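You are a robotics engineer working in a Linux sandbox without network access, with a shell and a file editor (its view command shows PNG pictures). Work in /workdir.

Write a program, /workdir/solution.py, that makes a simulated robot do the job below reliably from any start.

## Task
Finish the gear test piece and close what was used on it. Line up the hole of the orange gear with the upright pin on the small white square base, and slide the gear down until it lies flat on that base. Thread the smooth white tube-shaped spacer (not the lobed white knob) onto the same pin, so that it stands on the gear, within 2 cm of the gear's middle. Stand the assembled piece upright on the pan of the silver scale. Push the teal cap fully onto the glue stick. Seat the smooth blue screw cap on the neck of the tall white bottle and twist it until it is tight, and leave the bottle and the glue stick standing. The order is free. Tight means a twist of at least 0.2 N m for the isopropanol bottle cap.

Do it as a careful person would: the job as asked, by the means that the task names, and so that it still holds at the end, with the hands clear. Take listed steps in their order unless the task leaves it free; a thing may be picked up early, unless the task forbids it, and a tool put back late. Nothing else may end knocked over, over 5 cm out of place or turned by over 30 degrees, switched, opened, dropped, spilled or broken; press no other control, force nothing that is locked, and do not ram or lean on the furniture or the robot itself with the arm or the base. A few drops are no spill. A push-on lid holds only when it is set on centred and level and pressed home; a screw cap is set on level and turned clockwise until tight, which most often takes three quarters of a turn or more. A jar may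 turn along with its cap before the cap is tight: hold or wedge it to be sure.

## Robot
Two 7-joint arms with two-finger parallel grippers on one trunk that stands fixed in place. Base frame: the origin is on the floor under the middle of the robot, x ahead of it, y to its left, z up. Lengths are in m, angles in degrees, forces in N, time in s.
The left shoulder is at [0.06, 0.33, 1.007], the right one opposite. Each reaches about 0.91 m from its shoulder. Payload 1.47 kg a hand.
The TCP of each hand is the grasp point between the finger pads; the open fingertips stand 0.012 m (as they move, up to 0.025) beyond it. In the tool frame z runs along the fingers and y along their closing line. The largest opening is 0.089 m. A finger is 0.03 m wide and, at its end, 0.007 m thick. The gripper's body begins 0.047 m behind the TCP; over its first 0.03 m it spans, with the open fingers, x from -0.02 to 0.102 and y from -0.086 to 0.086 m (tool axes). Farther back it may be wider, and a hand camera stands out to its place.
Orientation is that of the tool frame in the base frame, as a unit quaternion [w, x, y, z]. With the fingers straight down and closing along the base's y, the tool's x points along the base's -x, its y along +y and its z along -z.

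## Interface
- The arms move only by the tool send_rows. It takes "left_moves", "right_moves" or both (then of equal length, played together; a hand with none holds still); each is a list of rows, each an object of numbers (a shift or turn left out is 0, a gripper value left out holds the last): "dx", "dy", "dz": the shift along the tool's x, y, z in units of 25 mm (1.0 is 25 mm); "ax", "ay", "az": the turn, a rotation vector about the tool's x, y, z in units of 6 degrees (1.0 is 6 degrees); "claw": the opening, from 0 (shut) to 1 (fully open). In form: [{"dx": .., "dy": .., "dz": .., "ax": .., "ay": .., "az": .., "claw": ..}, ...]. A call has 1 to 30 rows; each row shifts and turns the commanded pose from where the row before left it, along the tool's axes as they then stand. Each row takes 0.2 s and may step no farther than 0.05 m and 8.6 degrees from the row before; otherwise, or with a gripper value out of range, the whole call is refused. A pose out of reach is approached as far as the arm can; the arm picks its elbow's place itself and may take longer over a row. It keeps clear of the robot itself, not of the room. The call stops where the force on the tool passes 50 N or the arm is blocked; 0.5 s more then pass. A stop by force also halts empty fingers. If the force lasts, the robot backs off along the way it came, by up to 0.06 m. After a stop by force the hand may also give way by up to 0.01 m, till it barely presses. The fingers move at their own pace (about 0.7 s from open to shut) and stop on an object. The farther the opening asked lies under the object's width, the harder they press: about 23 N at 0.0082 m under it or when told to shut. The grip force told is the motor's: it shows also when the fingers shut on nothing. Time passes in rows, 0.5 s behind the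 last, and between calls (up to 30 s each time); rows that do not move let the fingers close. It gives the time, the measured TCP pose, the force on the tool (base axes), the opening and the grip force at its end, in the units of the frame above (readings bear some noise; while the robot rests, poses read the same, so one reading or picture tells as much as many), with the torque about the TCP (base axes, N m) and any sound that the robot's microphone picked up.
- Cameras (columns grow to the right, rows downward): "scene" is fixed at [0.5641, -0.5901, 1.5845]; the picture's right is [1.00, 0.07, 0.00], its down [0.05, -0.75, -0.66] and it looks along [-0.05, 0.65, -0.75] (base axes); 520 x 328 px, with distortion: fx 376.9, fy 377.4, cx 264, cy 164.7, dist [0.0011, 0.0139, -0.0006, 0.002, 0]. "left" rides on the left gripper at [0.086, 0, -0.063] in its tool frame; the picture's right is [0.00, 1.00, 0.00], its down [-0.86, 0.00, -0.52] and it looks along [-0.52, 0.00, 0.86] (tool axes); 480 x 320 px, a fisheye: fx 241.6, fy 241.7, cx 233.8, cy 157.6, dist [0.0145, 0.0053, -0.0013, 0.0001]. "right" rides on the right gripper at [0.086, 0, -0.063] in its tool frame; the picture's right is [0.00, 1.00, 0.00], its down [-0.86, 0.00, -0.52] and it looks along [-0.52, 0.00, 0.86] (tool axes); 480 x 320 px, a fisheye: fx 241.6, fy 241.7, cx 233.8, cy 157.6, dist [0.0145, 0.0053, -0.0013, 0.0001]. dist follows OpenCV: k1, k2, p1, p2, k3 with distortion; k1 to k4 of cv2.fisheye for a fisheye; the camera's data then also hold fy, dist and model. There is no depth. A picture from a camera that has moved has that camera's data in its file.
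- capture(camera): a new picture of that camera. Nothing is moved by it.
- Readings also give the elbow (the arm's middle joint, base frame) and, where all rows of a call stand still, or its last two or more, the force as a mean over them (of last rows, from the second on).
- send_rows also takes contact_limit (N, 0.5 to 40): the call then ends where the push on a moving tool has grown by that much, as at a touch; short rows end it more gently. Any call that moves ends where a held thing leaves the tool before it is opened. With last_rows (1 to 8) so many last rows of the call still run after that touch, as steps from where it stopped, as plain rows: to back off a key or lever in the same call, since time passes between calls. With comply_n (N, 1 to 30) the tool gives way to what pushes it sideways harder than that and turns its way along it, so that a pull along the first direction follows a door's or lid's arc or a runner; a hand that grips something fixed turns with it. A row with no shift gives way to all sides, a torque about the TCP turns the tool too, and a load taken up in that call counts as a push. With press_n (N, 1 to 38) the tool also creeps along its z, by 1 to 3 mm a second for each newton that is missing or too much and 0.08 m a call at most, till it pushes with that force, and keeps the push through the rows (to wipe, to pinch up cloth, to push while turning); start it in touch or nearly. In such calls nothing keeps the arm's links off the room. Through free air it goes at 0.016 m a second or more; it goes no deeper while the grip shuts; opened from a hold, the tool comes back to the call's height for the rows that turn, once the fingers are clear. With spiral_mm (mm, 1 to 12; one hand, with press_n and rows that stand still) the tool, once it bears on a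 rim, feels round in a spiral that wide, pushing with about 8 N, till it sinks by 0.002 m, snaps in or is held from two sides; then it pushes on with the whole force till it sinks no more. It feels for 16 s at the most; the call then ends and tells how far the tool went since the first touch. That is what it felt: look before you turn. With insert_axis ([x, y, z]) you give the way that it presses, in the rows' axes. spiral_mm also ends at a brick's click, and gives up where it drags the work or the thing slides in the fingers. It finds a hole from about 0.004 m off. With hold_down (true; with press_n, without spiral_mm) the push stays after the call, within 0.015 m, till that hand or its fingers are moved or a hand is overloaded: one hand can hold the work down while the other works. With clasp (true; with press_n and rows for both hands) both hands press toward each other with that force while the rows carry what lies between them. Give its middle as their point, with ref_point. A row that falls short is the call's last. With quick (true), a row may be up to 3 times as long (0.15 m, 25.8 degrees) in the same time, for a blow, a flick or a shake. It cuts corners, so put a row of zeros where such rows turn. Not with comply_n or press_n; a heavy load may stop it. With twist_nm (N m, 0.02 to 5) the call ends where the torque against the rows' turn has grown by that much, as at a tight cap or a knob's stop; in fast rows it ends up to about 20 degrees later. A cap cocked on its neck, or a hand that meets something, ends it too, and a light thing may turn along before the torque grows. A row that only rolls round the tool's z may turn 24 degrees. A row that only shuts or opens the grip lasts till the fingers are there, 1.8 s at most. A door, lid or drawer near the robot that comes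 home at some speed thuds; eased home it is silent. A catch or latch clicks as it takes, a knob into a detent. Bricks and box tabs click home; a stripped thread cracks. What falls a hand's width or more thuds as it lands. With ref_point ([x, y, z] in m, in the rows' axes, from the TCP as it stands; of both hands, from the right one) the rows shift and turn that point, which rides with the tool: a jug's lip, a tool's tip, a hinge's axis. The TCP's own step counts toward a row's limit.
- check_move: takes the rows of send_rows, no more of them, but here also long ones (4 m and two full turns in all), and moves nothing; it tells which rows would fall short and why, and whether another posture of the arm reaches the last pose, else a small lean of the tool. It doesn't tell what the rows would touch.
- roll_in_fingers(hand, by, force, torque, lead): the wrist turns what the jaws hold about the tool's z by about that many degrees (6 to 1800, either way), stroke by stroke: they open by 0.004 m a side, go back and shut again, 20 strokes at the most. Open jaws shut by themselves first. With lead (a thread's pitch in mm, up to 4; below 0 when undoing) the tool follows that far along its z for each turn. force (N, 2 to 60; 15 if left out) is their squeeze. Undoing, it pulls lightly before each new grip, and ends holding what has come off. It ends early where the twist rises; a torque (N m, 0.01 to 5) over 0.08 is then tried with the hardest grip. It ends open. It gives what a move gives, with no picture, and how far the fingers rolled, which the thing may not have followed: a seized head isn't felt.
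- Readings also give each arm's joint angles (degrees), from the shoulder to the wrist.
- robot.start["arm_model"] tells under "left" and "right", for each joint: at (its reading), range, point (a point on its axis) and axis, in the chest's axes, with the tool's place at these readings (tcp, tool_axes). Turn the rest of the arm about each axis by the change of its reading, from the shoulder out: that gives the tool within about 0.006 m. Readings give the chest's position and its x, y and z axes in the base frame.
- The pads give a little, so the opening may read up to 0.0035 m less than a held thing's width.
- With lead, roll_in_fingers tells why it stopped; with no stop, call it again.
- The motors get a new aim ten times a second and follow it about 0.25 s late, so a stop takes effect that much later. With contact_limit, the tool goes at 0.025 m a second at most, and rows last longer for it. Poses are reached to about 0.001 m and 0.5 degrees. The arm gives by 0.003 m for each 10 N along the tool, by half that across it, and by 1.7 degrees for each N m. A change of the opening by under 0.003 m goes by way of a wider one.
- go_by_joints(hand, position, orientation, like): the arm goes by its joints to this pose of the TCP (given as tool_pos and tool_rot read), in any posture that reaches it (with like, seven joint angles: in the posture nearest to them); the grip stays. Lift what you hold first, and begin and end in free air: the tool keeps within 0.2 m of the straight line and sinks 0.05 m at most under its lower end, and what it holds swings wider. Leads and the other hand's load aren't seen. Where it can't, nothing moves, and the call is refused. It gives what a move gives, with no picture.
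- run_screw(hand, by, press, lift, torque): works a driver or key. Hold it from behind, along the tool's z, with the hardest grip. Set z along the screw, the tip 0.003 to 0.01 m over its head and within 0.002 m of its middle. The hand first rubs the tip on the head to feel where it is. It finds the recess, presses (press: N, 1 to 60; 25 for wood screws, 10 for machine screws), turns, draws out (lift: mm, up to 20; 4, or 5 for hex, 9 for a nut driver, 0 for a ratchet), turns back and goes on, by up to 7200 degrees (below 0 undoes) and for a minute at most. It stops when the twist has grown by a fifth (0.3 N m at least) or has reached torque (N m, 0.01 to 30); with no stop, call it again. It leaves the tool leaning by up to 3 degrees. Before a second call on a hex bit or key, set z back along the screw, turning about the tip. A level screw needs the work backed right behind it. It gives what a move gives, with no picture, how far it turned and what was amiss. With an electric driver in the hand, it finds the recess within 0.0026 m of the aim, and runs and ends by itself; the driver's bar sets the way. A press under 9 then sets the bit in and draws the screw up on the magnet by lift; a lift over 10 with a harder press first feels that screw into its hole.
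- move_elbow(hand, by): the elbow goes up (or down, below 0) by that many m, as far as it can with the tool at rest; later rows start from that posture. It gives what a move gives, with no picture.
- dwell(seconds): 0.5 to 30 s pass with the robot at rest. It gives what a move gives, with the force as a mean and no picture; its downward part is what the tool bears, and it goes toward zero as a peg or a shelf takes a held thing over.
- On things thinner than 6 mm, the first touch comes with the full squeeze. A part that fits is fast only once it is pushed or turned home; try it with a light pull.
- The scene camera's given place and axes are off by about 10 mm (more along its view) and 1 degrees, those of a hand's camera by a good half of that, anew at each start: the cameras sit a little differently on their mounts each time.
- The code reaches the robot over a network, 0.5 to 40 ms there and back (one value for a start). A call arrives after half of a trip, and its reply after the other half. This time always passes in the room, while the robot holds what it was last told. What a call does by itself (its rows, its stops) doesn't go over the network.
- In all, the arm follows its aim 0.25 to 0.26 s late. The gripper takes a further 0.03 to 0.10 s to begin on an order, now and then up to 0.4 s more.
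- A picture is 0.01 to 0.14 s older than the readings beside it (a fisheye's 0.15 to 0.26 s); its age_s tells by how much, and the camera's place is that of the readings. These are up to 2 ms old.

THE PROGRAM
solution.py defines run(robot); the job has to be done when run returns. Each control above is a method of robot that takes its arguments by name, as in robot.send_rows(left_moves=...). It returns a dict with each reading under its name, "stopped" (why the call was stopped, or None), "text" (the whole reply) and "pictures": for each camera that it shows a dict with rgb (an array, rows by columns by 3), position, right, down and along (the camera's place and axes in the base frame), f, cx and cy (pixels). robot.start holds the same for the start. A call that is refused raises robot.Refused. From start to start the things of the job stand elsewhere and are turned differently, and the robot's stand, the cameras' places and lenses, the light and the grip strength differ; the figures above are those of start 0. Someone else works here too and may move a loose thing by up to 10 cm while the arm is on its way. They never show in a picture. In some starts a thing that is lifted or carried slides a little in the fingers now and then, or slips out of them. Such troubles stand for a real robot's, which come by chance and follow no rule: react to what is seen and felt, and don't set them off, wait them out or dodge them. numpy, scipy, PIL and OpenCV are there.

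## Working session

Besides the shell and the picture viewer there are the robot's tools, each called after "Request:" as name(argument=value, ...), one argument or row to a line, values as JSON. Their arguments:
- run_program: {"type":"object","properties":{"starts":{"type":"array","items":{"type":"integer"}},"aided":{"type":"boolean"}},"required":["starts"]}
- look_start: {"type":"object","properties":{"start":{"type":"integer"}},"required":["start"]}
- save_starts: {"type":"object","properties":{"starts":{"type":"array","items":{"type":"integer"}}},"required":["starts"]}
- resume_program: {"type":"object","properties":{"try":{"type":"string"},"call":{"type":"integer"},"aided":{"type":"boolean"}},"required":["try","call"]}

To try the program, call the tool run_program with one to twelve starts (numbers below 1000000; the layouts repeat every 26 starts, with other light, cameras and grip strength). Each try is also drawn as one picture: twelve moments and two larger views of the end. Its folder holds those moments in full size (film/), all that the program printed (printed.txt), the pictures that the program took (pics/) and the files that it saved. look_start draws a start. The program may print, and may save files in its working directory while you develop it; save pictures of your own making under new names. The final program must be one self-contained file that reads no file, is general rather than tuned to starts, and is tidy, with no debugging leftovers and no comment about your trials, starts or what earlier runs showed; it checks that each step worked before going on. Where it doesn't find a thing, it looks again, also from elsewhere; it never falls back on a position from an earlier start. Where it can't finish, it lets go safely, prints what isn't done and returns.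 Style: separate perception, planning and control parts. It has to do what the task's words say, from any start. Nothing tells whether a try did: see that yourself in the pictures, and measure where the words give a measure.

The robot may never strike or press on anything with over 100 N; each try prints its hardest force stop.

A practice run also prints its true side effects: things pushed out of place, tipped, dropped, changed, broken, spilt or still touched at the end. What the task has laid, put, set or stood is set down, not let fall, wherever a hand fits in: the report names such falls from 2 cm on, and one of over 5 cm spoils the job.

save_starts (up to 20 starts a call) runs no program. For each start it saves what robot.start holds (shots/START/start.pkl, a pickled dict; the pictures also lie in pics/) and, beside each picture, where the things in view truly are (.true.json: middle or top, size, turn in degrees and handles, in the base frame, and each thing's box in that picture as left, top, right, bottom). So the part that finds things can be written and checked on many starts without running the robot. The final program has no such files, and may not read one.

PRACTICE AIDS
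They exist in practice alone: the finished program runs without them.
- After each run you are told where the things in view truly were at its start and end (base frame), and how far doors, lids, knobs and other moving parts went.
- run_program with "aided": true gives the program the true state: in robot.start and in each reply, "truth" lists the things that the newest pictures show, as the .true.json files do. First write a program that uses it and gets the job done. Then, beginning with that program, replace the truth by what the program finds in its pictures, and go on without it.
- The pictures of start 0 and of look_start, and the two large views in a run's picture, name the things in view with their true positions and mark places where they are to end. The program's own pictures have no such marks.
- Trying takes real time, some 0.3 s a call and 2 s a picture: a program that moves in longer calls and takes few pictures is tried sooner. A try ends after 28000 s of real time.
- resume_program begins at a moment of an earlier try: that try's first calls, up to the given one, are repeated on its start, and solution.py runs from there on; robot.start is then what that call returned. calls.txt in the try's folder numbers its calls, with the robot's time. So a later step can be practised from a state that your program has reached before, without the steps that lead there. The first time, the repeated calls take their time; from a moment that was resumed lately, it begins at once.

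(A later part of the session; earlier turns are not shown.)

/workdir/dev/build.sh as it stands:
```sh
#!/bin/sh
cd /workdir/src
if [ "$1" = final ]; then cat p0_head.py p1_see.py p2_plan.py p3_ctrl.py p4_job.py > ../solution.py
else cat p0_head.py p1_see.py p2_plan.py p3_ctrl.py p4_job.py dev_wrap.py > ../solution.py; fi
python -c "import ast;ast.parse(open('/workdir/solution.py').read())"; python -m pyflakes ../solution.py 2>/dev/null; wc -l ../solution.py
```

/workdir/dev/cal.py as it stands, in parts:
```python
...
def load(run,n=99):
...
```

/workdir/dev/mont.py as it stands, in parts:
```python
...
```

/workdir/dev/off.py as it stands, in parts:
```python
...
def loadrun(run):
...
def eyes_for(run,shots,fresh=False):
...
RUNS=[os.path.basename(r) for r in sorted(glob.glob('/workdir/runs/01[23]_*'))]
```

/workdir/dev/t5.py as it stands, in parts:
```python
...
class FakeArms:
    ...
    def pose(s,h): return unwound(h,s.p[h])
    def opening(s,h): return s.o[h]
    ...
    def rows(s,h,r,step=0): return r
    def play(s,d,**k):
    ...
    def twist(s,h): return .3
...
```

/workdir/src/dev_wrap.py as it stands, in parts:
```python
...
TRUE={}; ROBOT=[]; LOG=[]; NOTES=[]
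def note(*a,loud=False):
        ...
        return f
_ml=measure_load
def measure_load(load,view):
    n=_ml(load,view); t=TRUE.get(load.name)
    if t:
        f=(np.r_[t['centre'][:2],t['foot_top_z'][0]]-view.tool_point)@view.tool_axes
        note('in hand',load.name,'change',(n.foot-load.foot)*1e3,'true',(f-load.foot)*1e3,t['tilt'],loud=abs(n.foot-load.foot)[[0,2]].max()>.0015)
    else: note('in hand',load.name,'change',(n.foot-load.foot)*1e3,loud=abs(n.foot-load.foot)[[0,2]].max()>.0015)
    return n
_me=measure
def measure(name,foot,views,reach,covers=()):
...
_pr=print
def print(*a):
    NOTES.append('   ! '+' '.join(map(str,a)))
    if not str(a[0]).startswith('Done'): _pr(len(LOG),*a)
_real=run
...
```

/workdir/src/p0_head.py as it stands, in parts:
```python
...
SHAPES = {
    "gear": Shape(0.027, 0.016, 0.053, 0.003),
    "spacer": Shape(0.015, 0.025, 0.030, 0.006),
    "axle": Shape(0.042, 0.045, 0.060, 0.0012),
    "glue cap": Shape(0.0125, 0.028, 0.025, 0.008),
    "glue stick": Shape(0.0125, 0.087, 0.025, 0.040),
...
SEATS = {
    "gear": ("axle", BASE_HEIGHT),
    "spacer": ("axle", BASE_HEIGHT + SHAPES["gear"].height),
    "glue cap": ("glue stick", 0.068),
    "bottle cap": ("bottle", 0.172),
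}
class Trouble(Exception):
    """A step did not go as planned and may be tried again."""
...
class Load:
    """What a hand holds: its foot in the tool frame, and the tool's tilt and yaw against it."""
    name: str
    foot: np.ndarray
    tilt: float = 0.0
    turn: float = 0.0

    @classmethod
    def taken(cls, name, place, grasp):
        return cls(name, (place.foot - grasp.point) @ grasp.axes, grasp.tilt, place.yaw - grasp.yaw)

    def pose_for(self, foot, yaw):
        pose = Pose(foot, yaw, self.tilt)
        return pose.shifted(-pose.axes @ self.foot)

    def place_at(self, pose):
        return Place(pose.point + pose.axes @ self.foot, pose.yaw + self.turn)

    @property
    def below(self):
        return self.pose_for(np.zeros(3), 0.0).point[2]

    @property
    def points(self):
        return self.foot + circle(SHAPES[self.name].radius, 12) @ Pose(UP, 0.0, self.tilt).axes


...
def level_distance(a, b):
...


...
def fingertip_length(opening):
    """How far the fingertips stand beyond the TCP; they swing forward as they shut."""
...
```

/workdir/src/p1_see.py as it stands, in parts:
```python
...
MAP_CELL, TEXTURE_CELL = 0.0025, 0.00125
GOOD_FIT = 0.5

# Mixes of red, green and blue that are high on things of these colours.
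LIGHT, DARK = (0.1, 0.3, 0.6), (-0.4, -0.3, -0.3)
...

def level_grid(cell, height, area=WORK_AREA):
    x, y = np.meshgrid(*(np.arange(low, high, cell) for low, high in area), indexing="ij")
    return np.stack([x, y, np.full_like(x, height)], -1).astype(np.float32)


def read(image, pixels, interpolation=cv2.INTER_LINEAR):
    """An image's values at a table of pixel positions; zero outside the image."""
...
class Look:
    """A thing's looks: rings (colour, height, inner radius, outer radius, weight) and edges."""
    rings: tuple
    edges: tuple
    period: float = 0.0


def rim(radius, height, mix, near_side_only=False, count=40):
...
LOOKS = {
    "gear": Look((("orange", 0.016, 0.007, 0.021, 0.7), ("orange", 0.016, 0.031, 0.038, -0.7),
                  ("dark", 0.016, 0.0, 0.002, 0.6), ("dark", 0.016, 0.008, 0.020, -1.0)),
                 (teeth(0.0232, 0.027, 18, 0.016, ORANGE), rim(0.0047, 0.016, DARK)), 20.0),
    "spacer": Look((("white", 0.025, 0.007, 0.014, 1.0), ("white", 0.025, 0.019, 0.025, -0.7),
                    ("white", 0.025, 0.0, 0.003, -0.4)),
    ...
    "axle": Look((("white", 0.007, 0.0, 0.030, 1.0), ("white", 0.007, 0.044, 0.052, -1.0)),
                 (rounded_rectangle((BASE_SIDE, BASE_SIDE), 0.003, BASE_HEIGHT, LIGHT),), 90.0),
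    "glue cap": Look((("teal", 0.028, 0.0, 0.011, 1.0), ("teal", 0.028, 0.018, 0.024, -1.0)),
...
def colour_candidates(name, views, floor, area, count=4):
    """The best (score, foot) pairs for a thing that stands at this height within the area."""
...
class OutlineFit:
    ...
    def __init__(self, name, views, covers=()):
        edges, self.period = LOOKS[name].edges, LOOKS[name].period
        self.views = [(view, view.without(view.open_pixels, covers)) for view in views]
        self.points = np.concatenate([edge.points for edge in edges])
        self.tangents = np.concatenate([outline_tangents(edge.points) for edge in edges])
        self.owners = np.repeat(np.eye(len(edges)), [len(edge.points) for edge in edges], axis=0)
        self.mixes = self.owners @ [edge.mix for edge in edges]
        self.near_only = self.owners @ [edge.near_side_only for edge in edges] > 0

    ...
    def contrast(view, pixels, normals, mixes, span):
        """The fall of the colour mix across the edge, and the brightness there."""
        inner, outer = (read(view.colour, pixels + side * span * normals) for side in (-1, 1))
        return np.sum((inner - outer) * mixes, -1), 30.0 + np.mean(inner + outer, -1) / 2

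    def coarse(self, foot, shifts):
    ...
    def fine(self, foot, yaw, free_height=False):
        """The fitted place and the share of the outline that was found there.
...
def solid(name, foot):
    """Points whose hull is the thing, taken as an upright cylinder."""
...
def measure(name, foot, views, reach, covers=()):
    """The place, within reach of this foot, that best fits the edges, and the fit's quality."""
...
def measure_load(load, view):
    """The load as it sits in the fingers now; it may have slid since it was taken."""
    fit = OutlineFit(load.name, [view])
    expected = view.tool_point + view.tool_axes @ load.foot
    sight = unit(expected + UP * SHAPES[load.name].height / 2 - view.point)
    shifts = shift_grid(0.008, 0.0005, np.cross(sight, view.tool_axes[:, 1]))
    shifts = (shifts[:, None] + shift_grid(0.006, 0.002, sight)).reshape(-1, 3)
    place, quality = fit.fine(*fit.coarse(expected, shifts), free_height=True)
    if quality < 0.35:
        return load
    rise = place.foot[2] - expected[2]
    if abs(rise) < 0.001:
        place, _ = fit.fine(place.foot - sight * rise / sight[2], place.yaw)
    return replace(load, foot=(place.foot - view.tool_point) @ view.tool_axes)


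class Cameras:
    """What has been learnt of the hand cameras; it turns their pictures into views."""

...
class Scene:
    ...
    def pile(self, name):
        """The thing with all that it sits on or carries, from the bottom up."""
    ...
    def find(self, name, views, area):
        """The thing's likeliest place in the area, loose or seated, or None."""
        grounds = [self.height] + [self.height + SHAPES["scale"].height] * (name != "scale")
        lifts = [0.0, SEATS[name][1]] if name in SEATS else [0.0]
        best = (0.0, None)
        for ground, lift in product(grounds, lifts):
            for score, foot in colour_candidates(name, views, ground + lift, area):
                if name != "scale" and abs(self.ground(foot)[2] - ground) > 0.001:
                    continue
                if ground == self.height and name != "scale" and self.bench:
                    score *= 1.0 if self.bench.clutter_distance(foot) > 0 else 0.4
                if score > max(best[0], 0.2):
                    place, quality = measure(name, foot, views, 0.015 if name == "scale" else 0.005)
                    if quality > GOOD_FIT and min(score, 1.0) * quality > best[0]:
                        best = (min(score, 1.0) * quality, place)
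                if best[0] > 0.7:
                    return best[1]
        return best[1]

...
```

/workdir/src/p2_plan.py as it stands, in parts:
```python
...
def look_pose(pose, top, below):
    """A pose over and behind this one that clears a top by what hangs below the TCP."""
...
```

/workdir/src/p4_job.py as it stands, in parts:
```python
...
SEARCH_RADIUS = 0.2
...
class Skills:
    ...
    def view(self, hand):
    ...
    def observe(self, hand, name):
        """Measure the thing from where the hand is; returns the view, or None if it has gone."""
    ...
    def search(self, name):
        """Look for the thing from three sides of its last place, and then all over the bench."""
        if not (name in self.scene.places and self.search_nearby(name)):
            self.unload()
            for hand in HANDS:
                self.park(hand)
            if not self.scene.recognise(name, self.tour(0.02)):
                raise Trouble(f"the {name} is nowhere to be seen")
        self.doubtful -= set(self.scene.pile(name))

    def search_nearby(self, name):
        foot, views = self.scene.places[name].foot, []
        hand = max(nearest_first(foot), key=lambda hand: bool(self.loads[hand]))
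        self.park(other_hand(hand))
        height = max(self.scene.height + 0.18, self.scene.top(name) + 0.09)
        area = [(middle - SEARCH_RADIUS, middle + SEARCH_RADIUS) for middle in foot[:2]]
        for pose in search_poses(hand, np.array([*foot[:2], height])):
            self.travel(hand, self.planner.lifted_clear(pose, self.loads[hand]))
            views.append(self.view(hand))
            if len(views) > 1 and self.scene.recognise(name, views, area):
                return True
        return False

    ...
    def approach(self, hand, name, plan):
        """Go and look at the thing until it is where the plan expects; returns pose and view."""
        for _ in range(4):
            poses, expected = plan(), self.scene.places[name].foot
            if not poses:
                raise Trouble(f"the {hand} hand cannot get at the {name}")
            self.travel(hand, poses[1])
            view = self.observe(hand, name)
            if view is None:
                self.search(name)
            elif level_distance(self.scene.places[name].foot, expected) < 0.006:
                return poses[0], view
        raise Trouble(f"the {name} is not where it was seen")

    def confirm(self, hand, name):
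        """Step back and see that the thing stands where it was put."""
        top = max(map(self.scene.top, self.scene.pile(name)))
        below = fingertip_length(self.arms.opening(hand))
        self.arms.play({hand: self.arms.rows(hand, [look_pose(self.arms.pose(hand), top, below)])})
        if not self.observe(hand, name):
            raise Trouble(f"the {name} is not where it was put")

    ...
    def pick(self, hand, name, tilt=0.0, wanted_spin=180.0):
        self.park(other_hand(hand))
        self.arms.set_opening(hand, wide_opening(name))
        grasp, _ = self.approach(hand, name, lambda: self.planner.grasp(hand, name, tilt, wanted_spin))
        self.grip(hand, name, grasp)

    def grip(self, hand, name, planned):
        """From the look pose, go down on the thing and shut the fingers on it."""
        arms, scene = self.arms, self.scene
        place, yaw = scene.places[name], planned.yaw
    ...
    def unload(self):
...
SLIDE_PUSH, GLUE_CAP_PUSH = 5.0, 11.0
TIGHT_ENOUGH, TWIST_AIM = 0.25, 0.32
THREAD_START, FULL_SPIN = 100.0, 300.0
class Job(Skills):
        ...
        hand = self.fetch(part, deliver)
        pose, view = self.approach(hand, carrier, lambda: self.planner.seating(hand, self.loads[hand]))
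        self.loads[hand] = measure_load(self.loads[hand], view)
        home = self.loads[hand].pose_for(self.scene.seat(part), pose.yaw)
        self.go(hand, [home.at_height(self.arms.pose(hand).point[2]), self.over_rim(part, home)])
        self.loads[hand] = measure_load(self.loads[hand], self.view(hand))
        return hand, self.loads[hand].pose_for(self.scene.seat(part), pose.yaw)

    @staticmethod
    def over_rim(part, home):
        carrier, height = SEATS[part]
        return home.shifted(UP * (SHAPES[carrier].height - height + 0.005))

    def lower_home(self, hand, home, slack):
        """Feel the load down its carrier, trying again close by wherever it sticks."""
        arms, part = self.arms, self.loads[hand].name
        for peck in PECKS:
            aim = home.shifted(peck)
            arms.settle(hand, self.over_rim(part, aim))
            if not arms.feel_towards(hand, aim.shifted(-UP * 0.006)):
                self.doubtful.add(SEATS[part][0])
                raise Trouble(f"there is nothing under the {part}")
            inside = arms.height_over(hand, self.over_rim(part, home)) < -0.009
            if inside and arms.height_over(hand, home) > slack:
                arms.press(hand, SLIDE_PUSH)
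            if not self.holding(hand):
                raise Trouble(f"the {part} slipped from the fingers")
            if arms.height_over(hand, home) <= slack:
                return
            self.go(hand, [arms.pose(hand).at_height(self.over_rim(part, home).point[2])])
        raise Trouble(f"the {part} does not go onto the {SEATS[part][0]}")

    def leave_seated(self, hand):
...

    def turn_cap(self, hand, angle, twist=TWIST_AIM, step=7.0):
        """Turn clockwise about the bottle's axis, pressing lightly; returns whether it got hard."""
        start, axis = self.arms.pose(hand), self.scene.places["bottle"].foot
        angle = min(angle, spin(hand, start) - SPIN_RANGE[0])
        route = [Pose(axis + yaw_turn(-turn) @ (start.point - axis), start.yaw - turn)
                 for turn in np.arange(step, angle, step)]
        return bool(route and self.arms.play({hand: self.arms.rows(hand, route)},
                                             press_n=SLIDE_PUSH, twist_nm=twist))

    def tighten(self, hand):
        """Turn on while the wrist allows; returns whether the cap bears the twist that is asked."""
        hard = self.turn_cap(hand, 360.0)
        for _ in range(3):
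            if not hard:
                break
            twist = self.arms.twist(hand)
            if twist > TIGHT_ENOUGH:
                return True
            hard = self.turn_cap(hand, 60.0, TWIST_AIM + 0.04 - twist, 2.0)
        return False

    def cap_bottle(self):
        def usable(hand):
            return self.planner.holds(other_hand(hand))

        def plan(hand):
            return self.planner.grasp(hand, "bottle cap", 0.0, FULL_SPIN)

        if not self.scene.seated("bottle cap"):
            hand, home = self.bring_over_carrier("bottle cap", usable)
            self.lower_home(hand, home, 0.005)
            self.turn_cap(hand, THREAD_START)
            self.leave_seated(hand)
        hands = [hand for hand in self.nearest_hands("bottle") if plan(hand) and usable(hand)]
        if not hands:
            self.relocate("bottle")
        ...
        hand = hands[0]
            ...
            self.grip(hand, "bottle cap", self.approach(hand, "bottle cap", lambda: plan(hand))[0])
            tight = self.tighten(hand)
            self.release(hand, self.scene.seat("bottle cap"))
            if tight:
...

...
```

```bash
cd /workdir && cat dev/off.py dev/ovl.py dev/pics.py dev/sel.py; grep -n "tighten\|twist" runs/016_start21/notes.txt | cut -c1-260; grep -n "tighten\|twist" runs/016_start16/notes.txt | cut -c1-260
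```

```text
import sys,pickle,glob,time,os
sys.path.insert(0,'/workdir/dev')
import numpy as np
np.set_printoptions(precision=2,suppress=True,linewidth=220)
for f in('p0_head','p1_see','p2_plan','p3_ctrl','p4_job'): exec(open(f'/workdir/src/{f}.py').read())
from mont import mont,save
TN={'printed gear':'gear','printed spacer':'spacer','printed test axle':'axle','glue stick':'glue stick','glue stick cap':'glue cap','isopropanol bottle':'bottle','isopropanol bottle cap':'bottle cap','kitchen scale pan':'scale'}
def upd(T,r):
    for x in r.get('truth') or []:
        if x['name'] in TN and not(x['name']=='printed gear' and x['size'][0]<.05 or x['name']=='printed gear' and x['centre'][0]>.84):
            T[TN[x['name']]]=Place(np.array(x['top'])-[.018,0,.018],0.) if 'top' in x else Place(np.r_[x['centre'][:2],x['foot_top_z'][0]],x['yaw'])
def loadrun(run):
    s,log=pickle.load(open(f'/workdir/runs/{run}/log.pkl','rb'))
    T={}; upd(T,s); shots=[(0,h,s['pictures'][h],.089,['survey'],dict(T),s) for h in HANDS]; last=s
    for i,(n,k,r,st) in enumerate(log):
        upd(T,r)
        if 'left_width' in r: last=r
        if n=='capture' and k['camera']!='scene': h=k['camera']; shots.append((i+1,h,r['pictures'][h],last[h+'_width'],st,dict(T),last))
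    return shots
def eyes_for(run,shots,fresh=False):
    e=Cameras(); V=[e.view(*x[1:4]) for x in shots[:16]]; f=f'/workdir/runs/{run}/cal.pkl'
    if os.path.exists(f) and not fresh:
        e.height,e.mounts,e.woods=pickle.load(open(f,'rb')); V=[e.view(*x[1:4]) for x in shots[:16]]
    else: e.height=e.calibrate(V); pickle.dump((e.height,e.mounts,e.woods),open(f,'wb'))
    return e,V
RUNS=[os.path.basename(r) for r in sorted(glob.glob('/workdir/runs/01[23]_*'))]
from off import *
# usage: name run:shot,shot ...  (shot index; 'all' prints list)
def crop(v,name,place,half=None,S=300,draw=True,extra=None):
    sh=SHAPES[name]; P=v.project(solid(name,place.foot)); c=(P.min(0)+P.max(0))/2; half=half or max((P.max(0)-P.min(0)).max()/2*1.3,12)
    k=S/(2*half); M=np.array([[k,0,S/2-k*c[0]],[0,k,S/2-k*c[1]]]); im=cv2.warpAffine(v.picture['rgb'],M,(S,S),flags=cv2.INTER_CUBIC)
    if draw:
        f=OutlineFit(name,[v],extra or ()); pts=np.concatenate([x[2] for x in f.samples(place.foot,place.yaw)]+[np.zeros((0,3))])
        for p in v.project(pts)@M[:,:2].T+M[:,2]: cv2.circle(im,(int(p[0]*16),int(p[1]*16)),12,(255,0,255),-1,cv2.LINE_AA,4)
    return im
if __name__=='__main__':
    name=sys.argv[1]; ims=[]
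    for a in sys.argv[2:]:
        run,cs=a.split(':'); shots=loadrun(run); e,V=eyes_for(run,shots)
        for i in map(int,cs.split(',')):
            v=e.view(*shots[i][1:4]); im=crop(v,name,shots[i][5][name]); cv2.putText(im,f'{run[9:]}:{i}',(5,20),0,.6,(255,255,0),2); ims.append(im)
    save('/workdir/view/o.png',mont(ims,6))
import sys,pickle; sys.path.insert(0,'/workdir/dev')
from mont import *
# usage: out scale cols run:call,call ...
ims=[]
for a in sys.argv[4:]:
    run,cs=a.split(':'); s,log=pickle.load(open(f'/workdir/runs/{run}/log.pkl','rb'))
    for c in map(int,cs.split(',')):
        n,k,r,st=log[c-1]; im=r['pictures'][k['camera']]['rgb']; sc=float(sys.argv[2])
        im=cv2.resize(im,(int(480*sc),int(320*sc)),interpolation=cv2.INTER_CUBIC).copy(); cv2.putText(im,f'{run[4:]} {c}',(5,20),0,.6,(255,255,0),2); ims.append(im)
save(sys.argv[1],mont(ims,int(sys.argv[3])))
from ovl import *
# usage: name step fn-substring [ncols] : shows views whose stack matches
def pick_shots(shots,step,sub):
    return [i for i,s in enumerate(shots) if i>=16 and s[4][1]==step and '/'.join(s[4][2:-2]).endswith(sub)]
if __name__=='__main__':
    name,step,sub=sys.argv[1:4]; ims=[]; k=int(sys.argv[4]); 
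    for run in RUNS:
        shots=loadrun(run); e,V=eyes_for(run,shots); I=pick_shots(shots,step,sub)
        if not I or len(I)<=k: continue
        i=I[k]; v=e.view(*shots[i][1:4]); im=crop(v,name,shots[i][5][name],draw='nodraw' not in sys.argv); cv2.putText(im,f'{run[9:]}:{i}',(5,20),0,.6,(255,255,0),2); ims.append(im)
    save('/workdir/view/o.png',mont(ims,6))
388:365 send_rows run/attempt/cap_bottle/turn_cap {'press_n': 5.0, 'twist_nm': 0.32} | r t496.9 [0.5853, -0.3661, 0.9588] F[0.4, -0.7, 4.1] Tz0.01 w0.0335 j7 100.0  
416:393 send_rows run/attempt/cap_bottle/tighten/turn_cap {'press_n': 5.0, 'twist_nm': 0.32} | r t544.2 [0.5881, -0.3666, 0.9567] F[-0.8, -0.2, 1.1] Tz-0.26 w0.0334 j7 64.1  stopped in row 27 (right hand): the torque grew by the amount asked; the commanded pos
417:394 dwell run/attempt/cap_bottle/tighten/twist {'seconds': 0.5}[[-0.03, -0.02, 0.25], [-0.08, -0.01, -0.27]]
418:395 dwell run/attempt/cap_bottle/tighten/twist {'seconds': 0.5}[[-0.06, -0.03, 0.25], [-0.04, 0.02, -0.24]]
419:396 dwell run/attempt/cap_bottle/tighten/twist {'seconds': 0.5}[[-0.02, -0.02, 0.26], [-0.05, 0.01, -0.24]]
420:397 dwell run/attempt/cap_bottle/tighten/twist {'seconds': 0.5}[[-0.01, -0.03, 0.18], [-0.05, 0.02, -0.24]]
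421:398 send_rows run/attempt/cap_bottle/tighten/turn_cap {'press_n': 5.0, 'twist_nm': np.float64(0.11249999999999999)} | r t549.4 [0.5885, -0.366, 0.9566] F[-0.2, 0.4, 1.5] Tz-0.16 w0.0334 j7 65.2  stopped in row 3 (right hand): the torque grew by the amount 
422:399 dwell run/attempt/cap_bottle/tighten/twist {'seconds': 0.5}[[0.0, -0.04, 0.22], [-0.05, 0.03, -0.16]]
423:400 dwell run/attempt/cap_bottle/tighten/twist {'seconds': 0.5}[[-0.02, -0.04, 0.17], [-0.06, 0.0, -0.19]]
424:401 dwell run/attempt/cap_bottle/tighten/twist {'seconds': 0.5}[[0.01, -0.01, 0.14], [-0.08, 0.09, -0.21]]
425:402 dwell run/attempt/cap_bottle/tighten/twist {'seconds': 0.5}[[-0.02, -0.07, 0.17], [-0.04, 0.03, -0.15]]
426:403 send_rows run/attempt/cap_bottle/tighten/turn_cap {'press_n': 5.0, 'twist_nm': np.float64(0.1825)} | r t554.4 [0.5885, -0.3656, 0.9566] F[1.4, -0.8, 0.1] Tz-0.21 w0.0334 j7 66.3  stopped in row 3 (right hand): the torque grew by the amount asked; the c
427:404 dwell run/attempt/cap_bottle/tighten/twist {'seconds': 0.5}[[0.04, 0.0, 0.19], [-0.04, 0.02, -0.21]]
428:405 dwell run/attempt/cap_bottle/tighten/twist {'seconds': 0.5}[[-0.02, -0.04, 0.22], [-0.03, -0.03, -0.22]]
429:406 dwell run/attempt/cap_bottle/tighten/twist {'seconds': 0.5}[[0.03, -0.01, 0.22], [0.01, 0.02, -0.23]]
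430:407 dwell run/attempt/cap_bottle/tighten/twist {'seconds': 0.5}[[0.02, -0.04, 0.22], [-0.02, 0.09, -0.21]]
431:408 send_rows run/attempt/cap_bottle/tighten/turn_cap {'press_n': 5.0, 'twist_nm': np.float64(0.1425)} | r t559.5 [0.5886, -0.3654, 0.9568] F[0.3, -0.8, 0.0] Tz-0.15 w0.0334 j7 67.7  stopped in row 3 (right hand): the torque grew by the amount asked; the c
443:420 send_rows run/attempt/cap_bottle/tighten/turn_cap {'press_n': 5.0, 'twist_nm': 0.32} | r t576.5 [0.5886, -0.3645, 0.958] F[0.0, 0.6, -0.1] Tz-0.26 w0.0333 j7 -104.0  stopped in row 2 (right hand): the torque grew by the amount asked; the commanded pose
444:421 dwell run/attempt/cap_bottle/tighten/twist {'seconds': 0.5}[[0.06, 0.07, 0.3], [0.02, 0.05, -0.28]]
445:422 dwell run/attempt/cap_bottle/tighten/twist {'seconds': 0.5}[[0.11, 0.08, 0.26], [0.01, 0.06, -0.27]]
446:423 dwell run/attempt/cap_bottle/tighten/twist {'seconds': 0.5}[[0.08, 0.08, 0.29], [0.02, 0.06, -0.25]]
447:424 dwell run/attempt/cap_bottle/tighten/twist {'seconds': 0.5}[[0.1, 0.06, 0.27], [0.02, 0.08, -0.26]]
239:233 send_rows run/attempt/cap_bottle/turn_cap {'press_n': 5.0, 'twist_nm': 0.32} | r t327.2 [0.5221, 0.0017, 0.9584] F[-0.2, -0.7, 5.4] Tz0.01 w0.033 j7 95.8  
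269:263 send_rows run/attempt/cap_bottle/tighten/turn_cap {'press_n': 5.0, 'twist_nm': 0.32} | r t373.9 [0.5191, 0.0017, 0.9568] F[0.9, 1.0, -0.2] Tz-0.24 w0.0333 j7 56.8  stopped in row 26 (right hand): the torque grew by the amount asked; the commanded pose 
270:264 dwell run/attempt/cap_bottle/tighten/twist {'seconds': 0.5}[[-0.01, 0.01, 0.26], [0.01, -0.03, -0.29]]
271:265 dwell run/attempt/cap_bottle/tighten/twist {'seconds': 0.5}[[0.01, 0.0, 0.26], [0.05, 0.01, -0.27]]
272:266 dwell run/attempt/cap_bottle/tighten/twist {'seconds': 0.5}[[0.06, -0.01, 0.26], [0.03, 0.0, -0.25]]
273:267 dwell run/attempt/cap_bottle/tighten/twist {'seconds': 0.5}[[0.03, 0.0, 0.26], [0.03, 0.0, -0.22]]
```

```bash
cd /workdir/dev && grep -n "set_down/confirm/observe" ../runs/016_start16/notes.txt | cut -c1-60; OMP_NUM_THREADS=1 python pics.py ../view/a.png 1.6 2 016_start21:195,198,201 016_start16:142
```

```text
47:54 capture run/attempt/finish_piece/bring_over_carrier/re
136:142 capture run/attempt/finish_piece/set_down/confirm/ob
```

View /workdir/view/a.png

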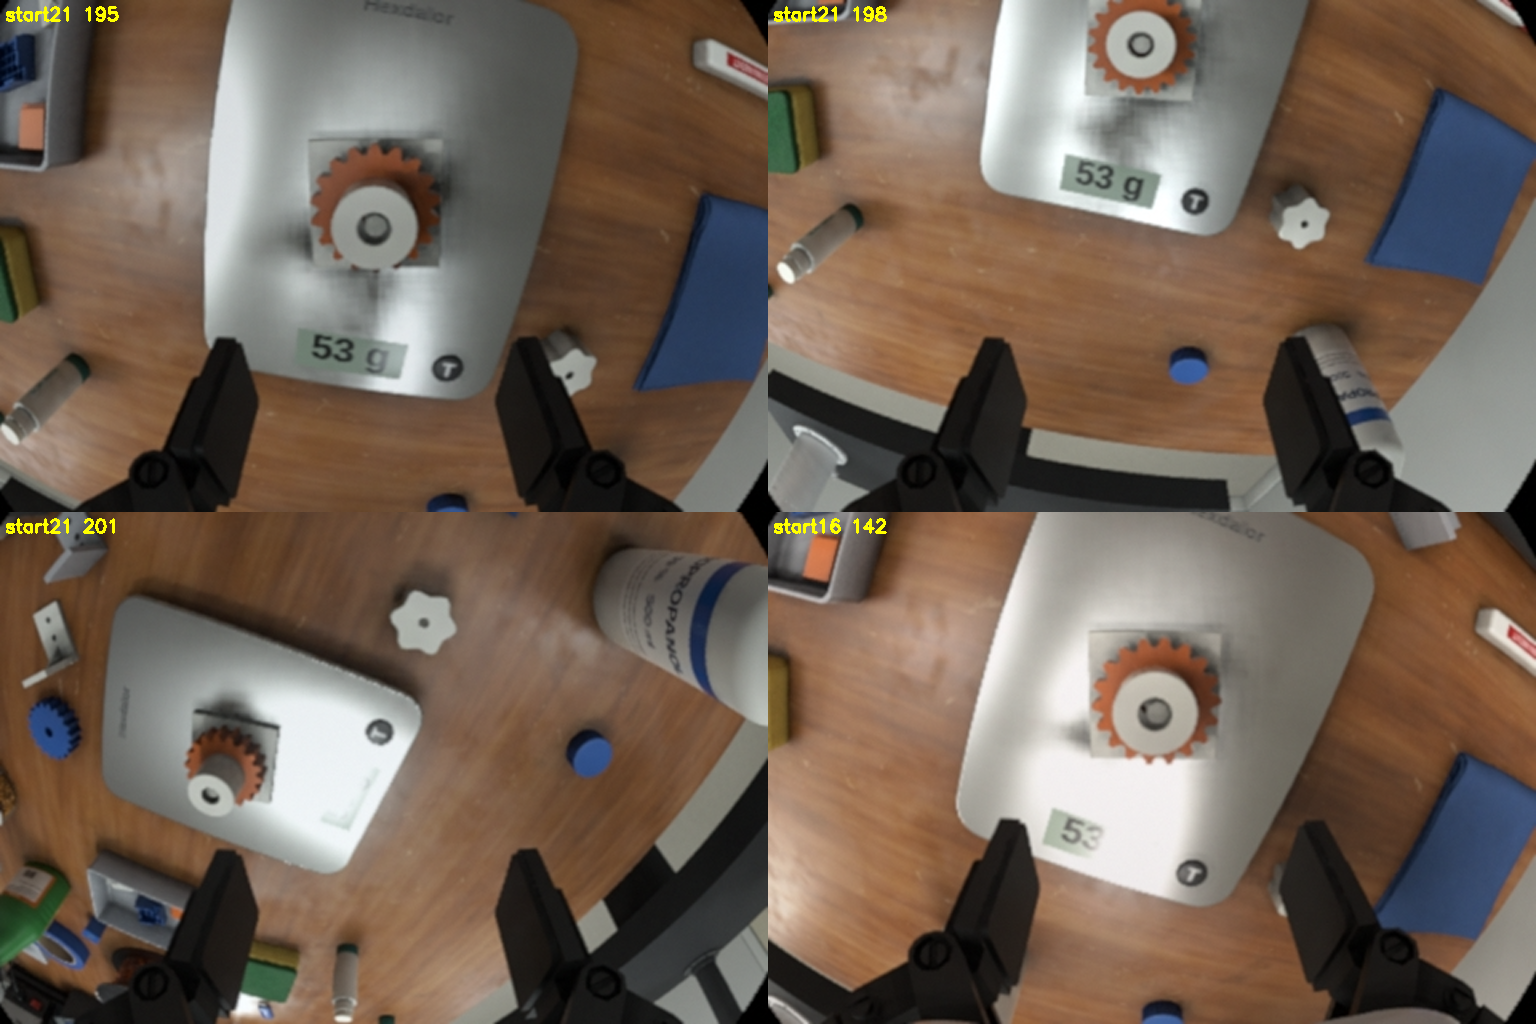

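```bash
cd /workdir/src && python - <<'E'
import re
def sub(f,a,b,n=1):
    s=open(f).read(); assert s.count(a)>=1,(f,a); open(f,'w').write(s.replace(a,b)) 
sub('p0_head.py','''    """What a hand holds: its foot in the tool frame, and the tool's tilt and yaw against it."""
    name: str
    foot: np.ndarray
    tilt: float = 0.0
    turn: float = 0.0
''','''    """What a hand holds: its foot in the tool frame, and the tool's tilt and yaw against it.

    Where the camera first saw the foot is kept too, so that a later slide can be told.
    """
    name: str
    foot: np.ndarray
    tilt: float = 0.0
    turn: float = 0.0
    seen: np.ndarray = None
''')
sub('p1_see.py','''    if quality < 0.35:
        return load
    rise = place.foot[2] - expected[2]
    if abs(rise) < 0.001:
        place, _ = fit.fine(place.foot - sight * rise / sight[2], place.yaw)
    return replace(load, foot=(place.foot - view.tool_point) @ view.tool_axes)
''','''    if quality < 0.35:
        return load
    seen = (place.foot - view.tool_point) @ view.tool_axes
    if load.seen is None:
        return replace(load, seen=seen)
    slide = (seen - load.seen) * [1, 0, 1]
    if np.linalg.norm(slide) < LEAST_SLIDE:
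        return load
    return replace(load, foot=load.foot + slide, seen=seen)
''')
sub('p1_see.py','GOOD_FIT = 0.5\n','GOOD_FIT = 0.5\nLEAST_SLIDE = 0.0016\n')
sub('p1_see.py','''    """A thing's looks: rings (colour, height, inner radius, outer radius, weight) and edges."""
    rings: tuple
    edges: tuple
    period: float = 0.0
''','''    """A thing's looks: rings (colour, height, inner radius, outer radius, weight) and edges."""
    rings: tuple
    edges: tuple
    period: float = 0.0
    on_any_shade: bool = False
''')
sub('p1_see.py','BASE_HEIGHT, LIGHT),), 90.0),','BASE_HEIGHT, LIGHT),), 90.0, True),')
sub('p1_see.py','''        edges, self.period = LOOKS[name].edges, LOOKS[name].period
''','''        edges, self.period = LOOKS[name].edges, LOOKS[name].period
        self.on_any_shade = LOOKS[name].on_any_shade
''')
sub('p1_see.py','''    @staticmethod
    def contrast(view, pixels, normals, mixes, span):''','''    def contrast(self, view, pixels, normals, mixes, span):''')
sub('p1_see.py','''        return np.sum((inner - outer) * mixes, -1), 30.0 + np.mean(inner + outer, -1) / 2
''','''        fall = np.sum((inner - outer) * mixes, -1)
        return np.abs(fall) if self.on_any_shade else fall, 30.0 + np.mean(inner + outer, -1) / 2
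''')
sub('p1_see.py','''        grounds = [self.height] + [self.height + SHAPES["scale"].height] * (name != "scale")
        lifts = [0.0, SEATS[name][1]] if name in SEATS else [0.0]
        best = (0.0, None)
        for ground, lift in product(grounds, lifts):
            for score, foot in colour_candidates(name, views, ground + lift, area):
''','''        grounds = [(self.height, area)]
        if name != "scale" and "scale" in self.places:
            grounds.append((self.top("scale"), area_around(self.places["scale"].foot, 0.11)))
        lifts = [0.0, SEATS[name][1]] if name in SEATS else [0.0]
        best = (0.0, None)
        for (ground, within), lift in product(grounds, lifts):
            for score, foot in colour_candidates(name, views, ground + lift, within):
''')
sub('p1_see.py','''def level_grid(cell''','''def area_around(point, reach):
    return [(middle - reach, middle + reach) for middle in point[:2]]


def level_grid(cell''')
sub('p4_job.py','''        area = [(middle - SEARCH_RADIUS, middle + SEARCH_RADIUS) for middle in foot[:2]]
''','''        area = area_around(foot, SEARCH_RADIUS)
''')
sub('p4_job.py','''        """Step back and see that the thing stands where it was put."""
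        top = max(map(self.scene.top, self.scene.pile(name)))
        below = fingertip_length(self.arms.opening(hand))
        self.arms.play({hand: self.arms.rows(hand, [look_pose(self.arms.pose(hand), top, below)])})
        if not self.observe(hand, name):
''','''        """Step back and see that the thing stands where it was put, by the top of its pile."""
        uppermost = self.scene.pile(name)[-1]
        below = fingertip_length(self.arms.opening(hand))
        look = look_pose(self.arms.pose(hand), self.scene.top(uppermost), below)
        self.arms.play({hand: self.arms.rows(hand, [look])})
        if not self.observe(hand, uppermost):
            self.doubtful.add(name)
''')
sub('p4_job.py','''        self.grip(hand, name, grasp)

''','''        self.grip(hand, name, grasp)
        if name in SEATS:
            self.loads[hand] = measure_load(self.loads[hand], self.view(hand))

''')
sub('p4_job.py','''        raise Trouble(f"the {part} does not go onto the {SEATS[part][0]}")
''','''        self.unload()
        raise Trouble(f"the {part} does not go onto the {SEATS[part][0]}")
''')
sub('p4_job.py','TIGHT_ENOUGH, TWIST_AIM = 0.25, 0.32','TIGHT_ENOUGH = 0.24\nTWIST_AIMS = (0.36, 0.40, 0.44, 0.48)')
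sub('p4_job.py','''    def turn_cap(self, hand, angle, twist=TWIST_AIM, step=7.0):''','''    def turn_cap(self, hand, angle, twist):''')
sub('p4_job.py','np.arange(step, angle, step)]','np.arange(7.0, angle, 7.0)]')
s=open('p4_job.py').read()
a=s.index('    def tighten(self'); b=s.index('    def cap_bottle(')
s=s[:a]+s[b:]
s=s.replace('self.turn_cap(hand, THREAD_START)','self.turn_cap(hand, THREAD_START, TWIST_AIMS[0])')
s=s.replace('''        for _ in range(4):
            if not self.holder:''','''        for aim in TWIST_AIMS:
            if not self.holder:''')
s=s.replace('tight = self.tighten(hand)','tight = self.turn_cap(hand, 360.0, aim) and self.arms.twist(hand) > TIGHT_ENOUGH')
open('p4_job.py','w').write(s)
s=open('dev_wrap.py').read()
a=s.index('_ml=measure_load'); b=s.index('_me=measure')
s=s[:a]+'''_ml=measure_load
def measure_load(load,view):
    n=_ml(load,view); t=TRUE.get(load.name); raw=_ml(replace(load,seen=None),view).seen
    tt=((np.r_[t['centre'][:2],t['foot_top_z'][0]]-view.tool_point)@view.tool_axes-load.foot)*1e3 if t else ''
    note('in hand',load.name,'first' if load.seen is None else 'later',None if raw is None else (raw-(load.foot if load.seen is None else load.seen))*1e3,'true',tt,loud=raw is None or n.foot is not load.foot)
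    return n
'''+s[b:]
s=s.replace("if not str(a[0]).startswith('Done'): _pr(len(LOG),*a)","if not str(a[0]).startswith('Done'): _pr(len(LOG),*[str(x)[:110 if 'Trouble:' in str(x)[:9] else 2000] for x in a])")
open('dev_wrap.py','w').write(s)
E
cat > /workdir/dev/t6.py <<'E'
from off import *
# axle signed vs unsigned
for run in RUNS[:]+['016_start21','016_start16']:
    shots=loadrun(run); e,V=eyes_for(run,shots); out=[]
    for i,s in enumerate(shots):
        if i<16 or s[4][1]!='finish_piece' or 'axle' not in s[5]: continue
        T=s[5]; v=e.view(*s[1:4]); foot=T['axle'].foot.copy()
        if level_distance(foot,v.tool_point)>.06 or v.tool_point[2]-foot[2]<.05 or v.opening<.06: continue
        cov=[solid(p,T[p].foot) for p in('gear','spacer') if level_distance(T[p].foot,foot)<.01]
        r=[]
        for flag in(False,True):
            LOOKS['axle']=replace(LOOKS['axle'],on_any_shade=flag)
            p,q=measure('axle',foot+[.002,-.002,0],[v],.008,cov); r.append(f"q{q:.2f} {(p.foot-foot)[:2]*1e3} y{(p.yaw-T['axle'].yaw+45)%90-45:.1f}")
        print(run,s[0],f'z{foot[2]:.3f}',len(cov),*r,sep=' | ')
E
cd /workdir/dev && OMP_NUM_THREADS=1 python t6.py
```

```text
(no output)
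```

```bash
cd /workdir/dev && cat > /tmp/x.py <<'E'
from off import *
shots=loadrun('016_start21')
for s in shots[14:24]: print(s[0],s[4],list(s[5]))
E
OMP_NUM_THREADS=1 PYTHONPATH=. python /tmp/x.py; python - <<'E'
import pickle
s,l=pickle.load(open('/workdir/runs/013_start7/log.pkl','rb'))
print([x[3] for x in l if x[0]=='capture'][14:18])
E
```

```text
[['run', 'thread_on_pin', 'fetch', 'pick', 'approach', 'observe', 'view', 'picture'], ['run', 'thread_on_pin', 'fetch', 'pick', 'observe', 'view', 'picture'], ['run', 'thread_on_pin', 'fetch', 'pick', 'view', 'picture'], ['run', 'thread_on_pin', 'line_up', 'approach', 'observe', 'view', 'picture']]Traceback (most recent call last):
  File "/tmp/x.py", line 1, in <module>
    from off import *
  File "/workdir/dev/off.py", line 5, in <module>
    for f in('p0_head','p1_see','p2_plan','p3_ctrl','p4_job'): exec(open(f'/workdir/src/{f}.py').read())
                                                               ~~~~^^^^^^^^^^^^^^^^^^^^^^^^^^^^^^^^^^^^^
  File "<string>", line 11, in <module>
ModuleNotFoundError: No module named 'cv2'
```

```bash
cd /workdir/dev && sed -i "s/ or s\[4\]\[1\]!='finish_piece'//" t6.py && OMP_NUM_THREADS=1 python t6.py | cut -c5-
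```

```text
start0 | 68 | z0.760 | 1 | q0.88 [ 0.05 -0.96] y0.1 | q0.87 [ 0.05 -0.96] y0.1
start0 | 102 | z0.760 | 2 | q0.98 [-0.04  0.04] y0.2 | q0.98 [-0.04  0.04] y0.2
start0 | 105 | z0.760 | 2 | q1.00 [-0.55 -0.23] y0.3 | q0.96 [-0.56 -0.23] y0.2
start0 | 120 | z0.778 | 2 | q0.75 [-0.07 -0.95] y1.9 | q0.73 [0.77 0.12] y-0.7
start5 | 69 | z0.760 | 1 | q1.00 [-1.05  0.38] y0.1 | q1.00 [-1.05  0.38] y0.1
start5 | 107 | z0.760 | 2 | q1.00 [-0.71  1.26] y0.1 | q1.00 [-0.71  1.26] y0.1
start5 | 110 | z0.760 | 2 | q1.00 [-0.54  1.18] y0.0 | q1.00 [-0.54  1.18] y0.0
start5 | 128 | z0.778 | 2 | q0.73 [-0.06 -0.4 ] y0.2 | q0.76 [-0.06 -0.42] y0.2
start1 | 67 | z0.760 | 1 | q0.87 [-0.62 -0.88] y0.1 | q0.89 [-0.62 -0.89] y0.1
start1 | 107 | z0.760 | 2 | q1.00 [0.2 0. ] y0.2 | q1.00 [0.2 0. ] y0.2
start1 | 110 | z0.760 | 2 | q0.97 [ 0.15 -0.27] y0.3 | q0.96 [ 0.15 -0.26] y0.3
start1 | 131 | z0.778 | 2 | q0.67 [ 0.59 -0.26] y-0.0 | q0.90 [ 0.67 -0.24] y-0.1
start2 | 68 | z0.760 | 1 | q1.00 [-1.23 -1.14] y0.5 | q1.00 [-1.23 -1.14] y0.5
start2 | 109 | z0.760 | 2 | q1.00 [-0.45 -1.49] y0.3 | q1.00 [-0.45 -1.5 ] y0.3
start2 | 112 | z0.760 | 2 | q0.98 [-0.33 -1.45] y0.4 | q0.89 [-0.3  -1.42] y0.5
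start2 | 129 | z0.778 | 2 | q0.79 [-1.   -1.27] y0.4 | q0.76 [-0.88 -0.98] y0.3
start21 | 72 | z0.760 | 1 | q0.95 [-0.81 -1.84] y0.4 | q0.93 [-0.81 -1.83] y0.4
start21 | 109 | z0.760 | 2 | q0.92 [ 0.28 -2.06] y0.4 | q0.89 [ 0.28 -2.  ] y0.4
start21 | 112 | z0.760 | 2 | q0.73 [ 0.4  -2.15] y0.4 | q0.81 [ 0.41 -2.12] y0.4
start21 | 128 | z0.760 | 2 | q1.00 [ 1.08 -0.49] y0.1 | q1.00 [ 1.08 -0.49] y0.1
start21 | 131 | z0.760 | 2 | q1.00 [ 0.8 -0.8] y0.4 | q1.00 [ 0.8 -0.8] y0.4
start21 | 157 | z0.760 | 2 | q0.99 [ 0.33 -0.69] y-0.1 | q0.98 [ 0.33 -0.68] y-0.1
start21 | 160 | z0.760 | 2 | q0.92 [ 0.12 -0.98] y-0.1 | q0.90 [ 0.09 -0.91] y-0.2
start21 | 178 | z0.760 | 2 | q0.59 [-0.6  -0.85] y0.4 | q0.57 [-0.9  -0.95] y1.0
start24 | 66 | z0.760 | 1 | q1.00 [-0.94 -0.64] y0.6 | q1.00 [-0.94 -0.64] y0.6
start24 | 104 | z0.760 | 2 | q0.98 [-0.01 -0.56] y0.7 | q0.98 [-0.01 -0.56] y0.7
start24 | 107 | z0.760 | 2 | q0.93 [-0.65 -0.14] y0.8 | q0.95 [-0.62 -0.14] y0.7
start24 | 123 | z0.778 | 2 | q0.52 [ 0.21 -3.02] y1.1 | q0.90 [-0.13 -0.97] y0.8
start3 | 68 | z0.760 | 1 | q1.00 [0.09 0.44] y-0.1 | q1.00 [0.09 0.44] y-0.1
start3 | 104 | z0.760 | 2 | q1.00 [-0.34  0.16] y-0.3 | q1.00 [-0.34  0.16] y-0.3
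start3 | 107 | z0.760 | 2 | q1.00 [-0.41  0.14] y-0.1 | q1.00 [-0.41  0.14] y-0.1
start3 | 120 | z0.778 | 2 | q0.81 [-0.72  0.31] y0.5 | q0.81 [-0.54  0.43] y0.1
start4 | 68 | z0.760 | 1 | q1.00 [-1.19  0.07] y-0.3 | q0.98 [-1.18  0.07] y-0.3
start4 | 103 | z0.760 | 2 | q1.00 [-0.23  0.48] y-0.1 | q1.00 [-0.23  0.48] y-0.1
start4 | 106 | z0.760 | 2 | q1.00 [-0.55  0.1 ] y-0.1 | q0.98 [-0.53  0.1 ] y-0.0
start4 | 123 | z0.760 | 2 | q1.00 [-0.13 -0.59] y-0.2 | q1.00 [-0.13 -0.59] y-0.2
start4 | 126 | z0.760 | 2 | q1.00 [-0.3  -0.82] y0.1 | q0.96 [-0.31 -0.81] y0.1
start4 | 143 | z0.778 | 2 | q0.59 [-0.65 -0.54] y0.7 | q0.75 [-0.58 -0.3 ] y0.6
start6 | 68 | z0.760 | 1 | q1.00 [-1.96  0.28] y-0.3 | q1.00 [-1.96  0.28] y-0.3
start6 | 113 | z0.760 | 2 | q1.00 [ 0.09 -1.36] y-0.1 | q1.00 [ 0.09 -1.36] y-0.1
start6 | 116 | z0.760 | 2 | q1.00 [ 0.   -1.46] y-0.4 | q1.00 [ 0.   -1.46] y-0.4
start6 | 131 | z0.778 | 2 | q0.76 [-1.11 -1.46] y0.1 | q0.74 [-1.01 -1.28] y0.0
start7 | 67 | z0.760 | 1 | q0.89 [ 0.41 -1.33] y-0.4 | q0.87 [ 0.42 -1.3 ] y-0.4
start7 | 135 | z0.760 | 2 | q1.00 [1.22 0.04] y-0.4 | q1.00 [1.22 0.04] y-0.4
start7 | 138 | z0.760 | 2 | q1.00 [1.37 0.05] y-0.3 | q1.00 [1.37 0.05] y-0.3
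start7 | 153 | z0.778 | 2 | q0.69 [ 0.09 -0.08] y0.5 | q0.69 [0.29 0.2 ] y-0.2
start8 | 67 | z0.760 | 1 | q1.00 [-1.31 -0.66] y0.5 | q1.00 [-1.31 -0.66] y0.5
start8 | 108 | z0.760 | 2 | q0.91 [ 0.13 -1.04] y0.1 | q0.90 [ 0.16 -1.  ] y0.1
start8 | 111 | z0.760 | 2 | q0.90 [-0.43 -1.05] y0.1 | q0.92 [-0.43 -1.04] y0.1
start8 | 129 | z0.778 | 2 | q0.67 [-0.58 -1.11] y0.8 | q0.82 [-0.58 -0.94] y0.5
start9 | 72 | z0.760 | 1 | q0.98 [0.18 0.56] y0.7 | q0.92 [0.18 0.57] y0.7
start9 | 111 | z0.760 | 2 | q1.00 [-0.87  0.07] y0.7 | q0.97 [-0.87  0.08] y0.7
start9 | 114 | z0.760 | 2 | q0.98 [-0.58  0.15] y0.7 | q0.92 [-0.57  0.16] y0.7
start9 | 132 | z0.778 | 2 | q0.73 [-0.14 -0.87] y0.5 | q0.79 [-0.1  -0.83] y0.4
start21 | 66 | z0.760 | 1 | q0.97 [-0.2  -1.85] y0.4 | q0.94 [-0.2  -1.82] y0.3
start21 | 105 | z0.760 | 2 | q0.91 [-0.51 -1.76] y0.3 | q0.91 [-0.51 -1.74] y0.3
start21 | 108 | z0.760 | 2 | q0.77 [-0.31 -1.49] y0.5 | q0.78 [-0.31 -1.42] y0.5
start21 | 129 | z0.760 | 2 | q0.97 [ 0.06 -2.  ] y0.0 | q0.97 [ 0.06 -1.99] y0.0
start21 | 132 | z0.760 | 2 | q0.84 [ 0.13 -1.9 ] y0.0 | q0.89 [ 0.17 -1.83] y0.0
start21 | 153 | z0.760 | 2 | q0.93 [-0.28 -1.97] y-0.1 | q0.96 [-0.28 -1.98] y-0.1
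start21 | 156 | z0.760 | 2 | q0.81 [-0.08 -2.05] y-0.0 | q0.82 [-0.08 -2.09] y0.0
start21 | 172 | z0.760 | 2 | q1.00 [ 0.98 -1.25] y-0.1 | q1.00 [ 0.98 -1.25] y-0.1
start21 | 177 | z0.760 | 2 | q1.00 [ 1.59 -0.56] y-0.1 | q1.00 [ 1.59 -0.56] y-0.1
start21 | 180 | z0.760 | 2 | q1.00 [1.46 0.06] y0.1 | q1.00 [1.46 0.06] y0.1
start21 | 195 | z0.778 | 2 | q0.09 [8.28 6.65] y-21.3 | q0.70 [ 0.43 -0.83] y-0.5
start16 | 79 | z0.760 | 1 | q0.99 [-1.92 -0.41] y0.2 | q0.95 [-1.92 -0.41] y0.2
start16 | 123 | z0.760 | 2 | q1.00 [-0.5  -1.36] y0.3 | q0.96 [-0.49 -1.35] y0.3
start16 | 126 | z0.760 | 2 | q0.88 [-0.53 -1.51] y0.4 | q0.87 [-0.53 -1.49] y0.4
start16 | 142 | z0.778 | 2 | q0.09 [11.23  5.91] y-10.4 | q0.79 [-0.23 -1.12] y-0.2
```

```bash
cd /workdir && dev/build.sh
```

```text
1614 ../solution.py
```

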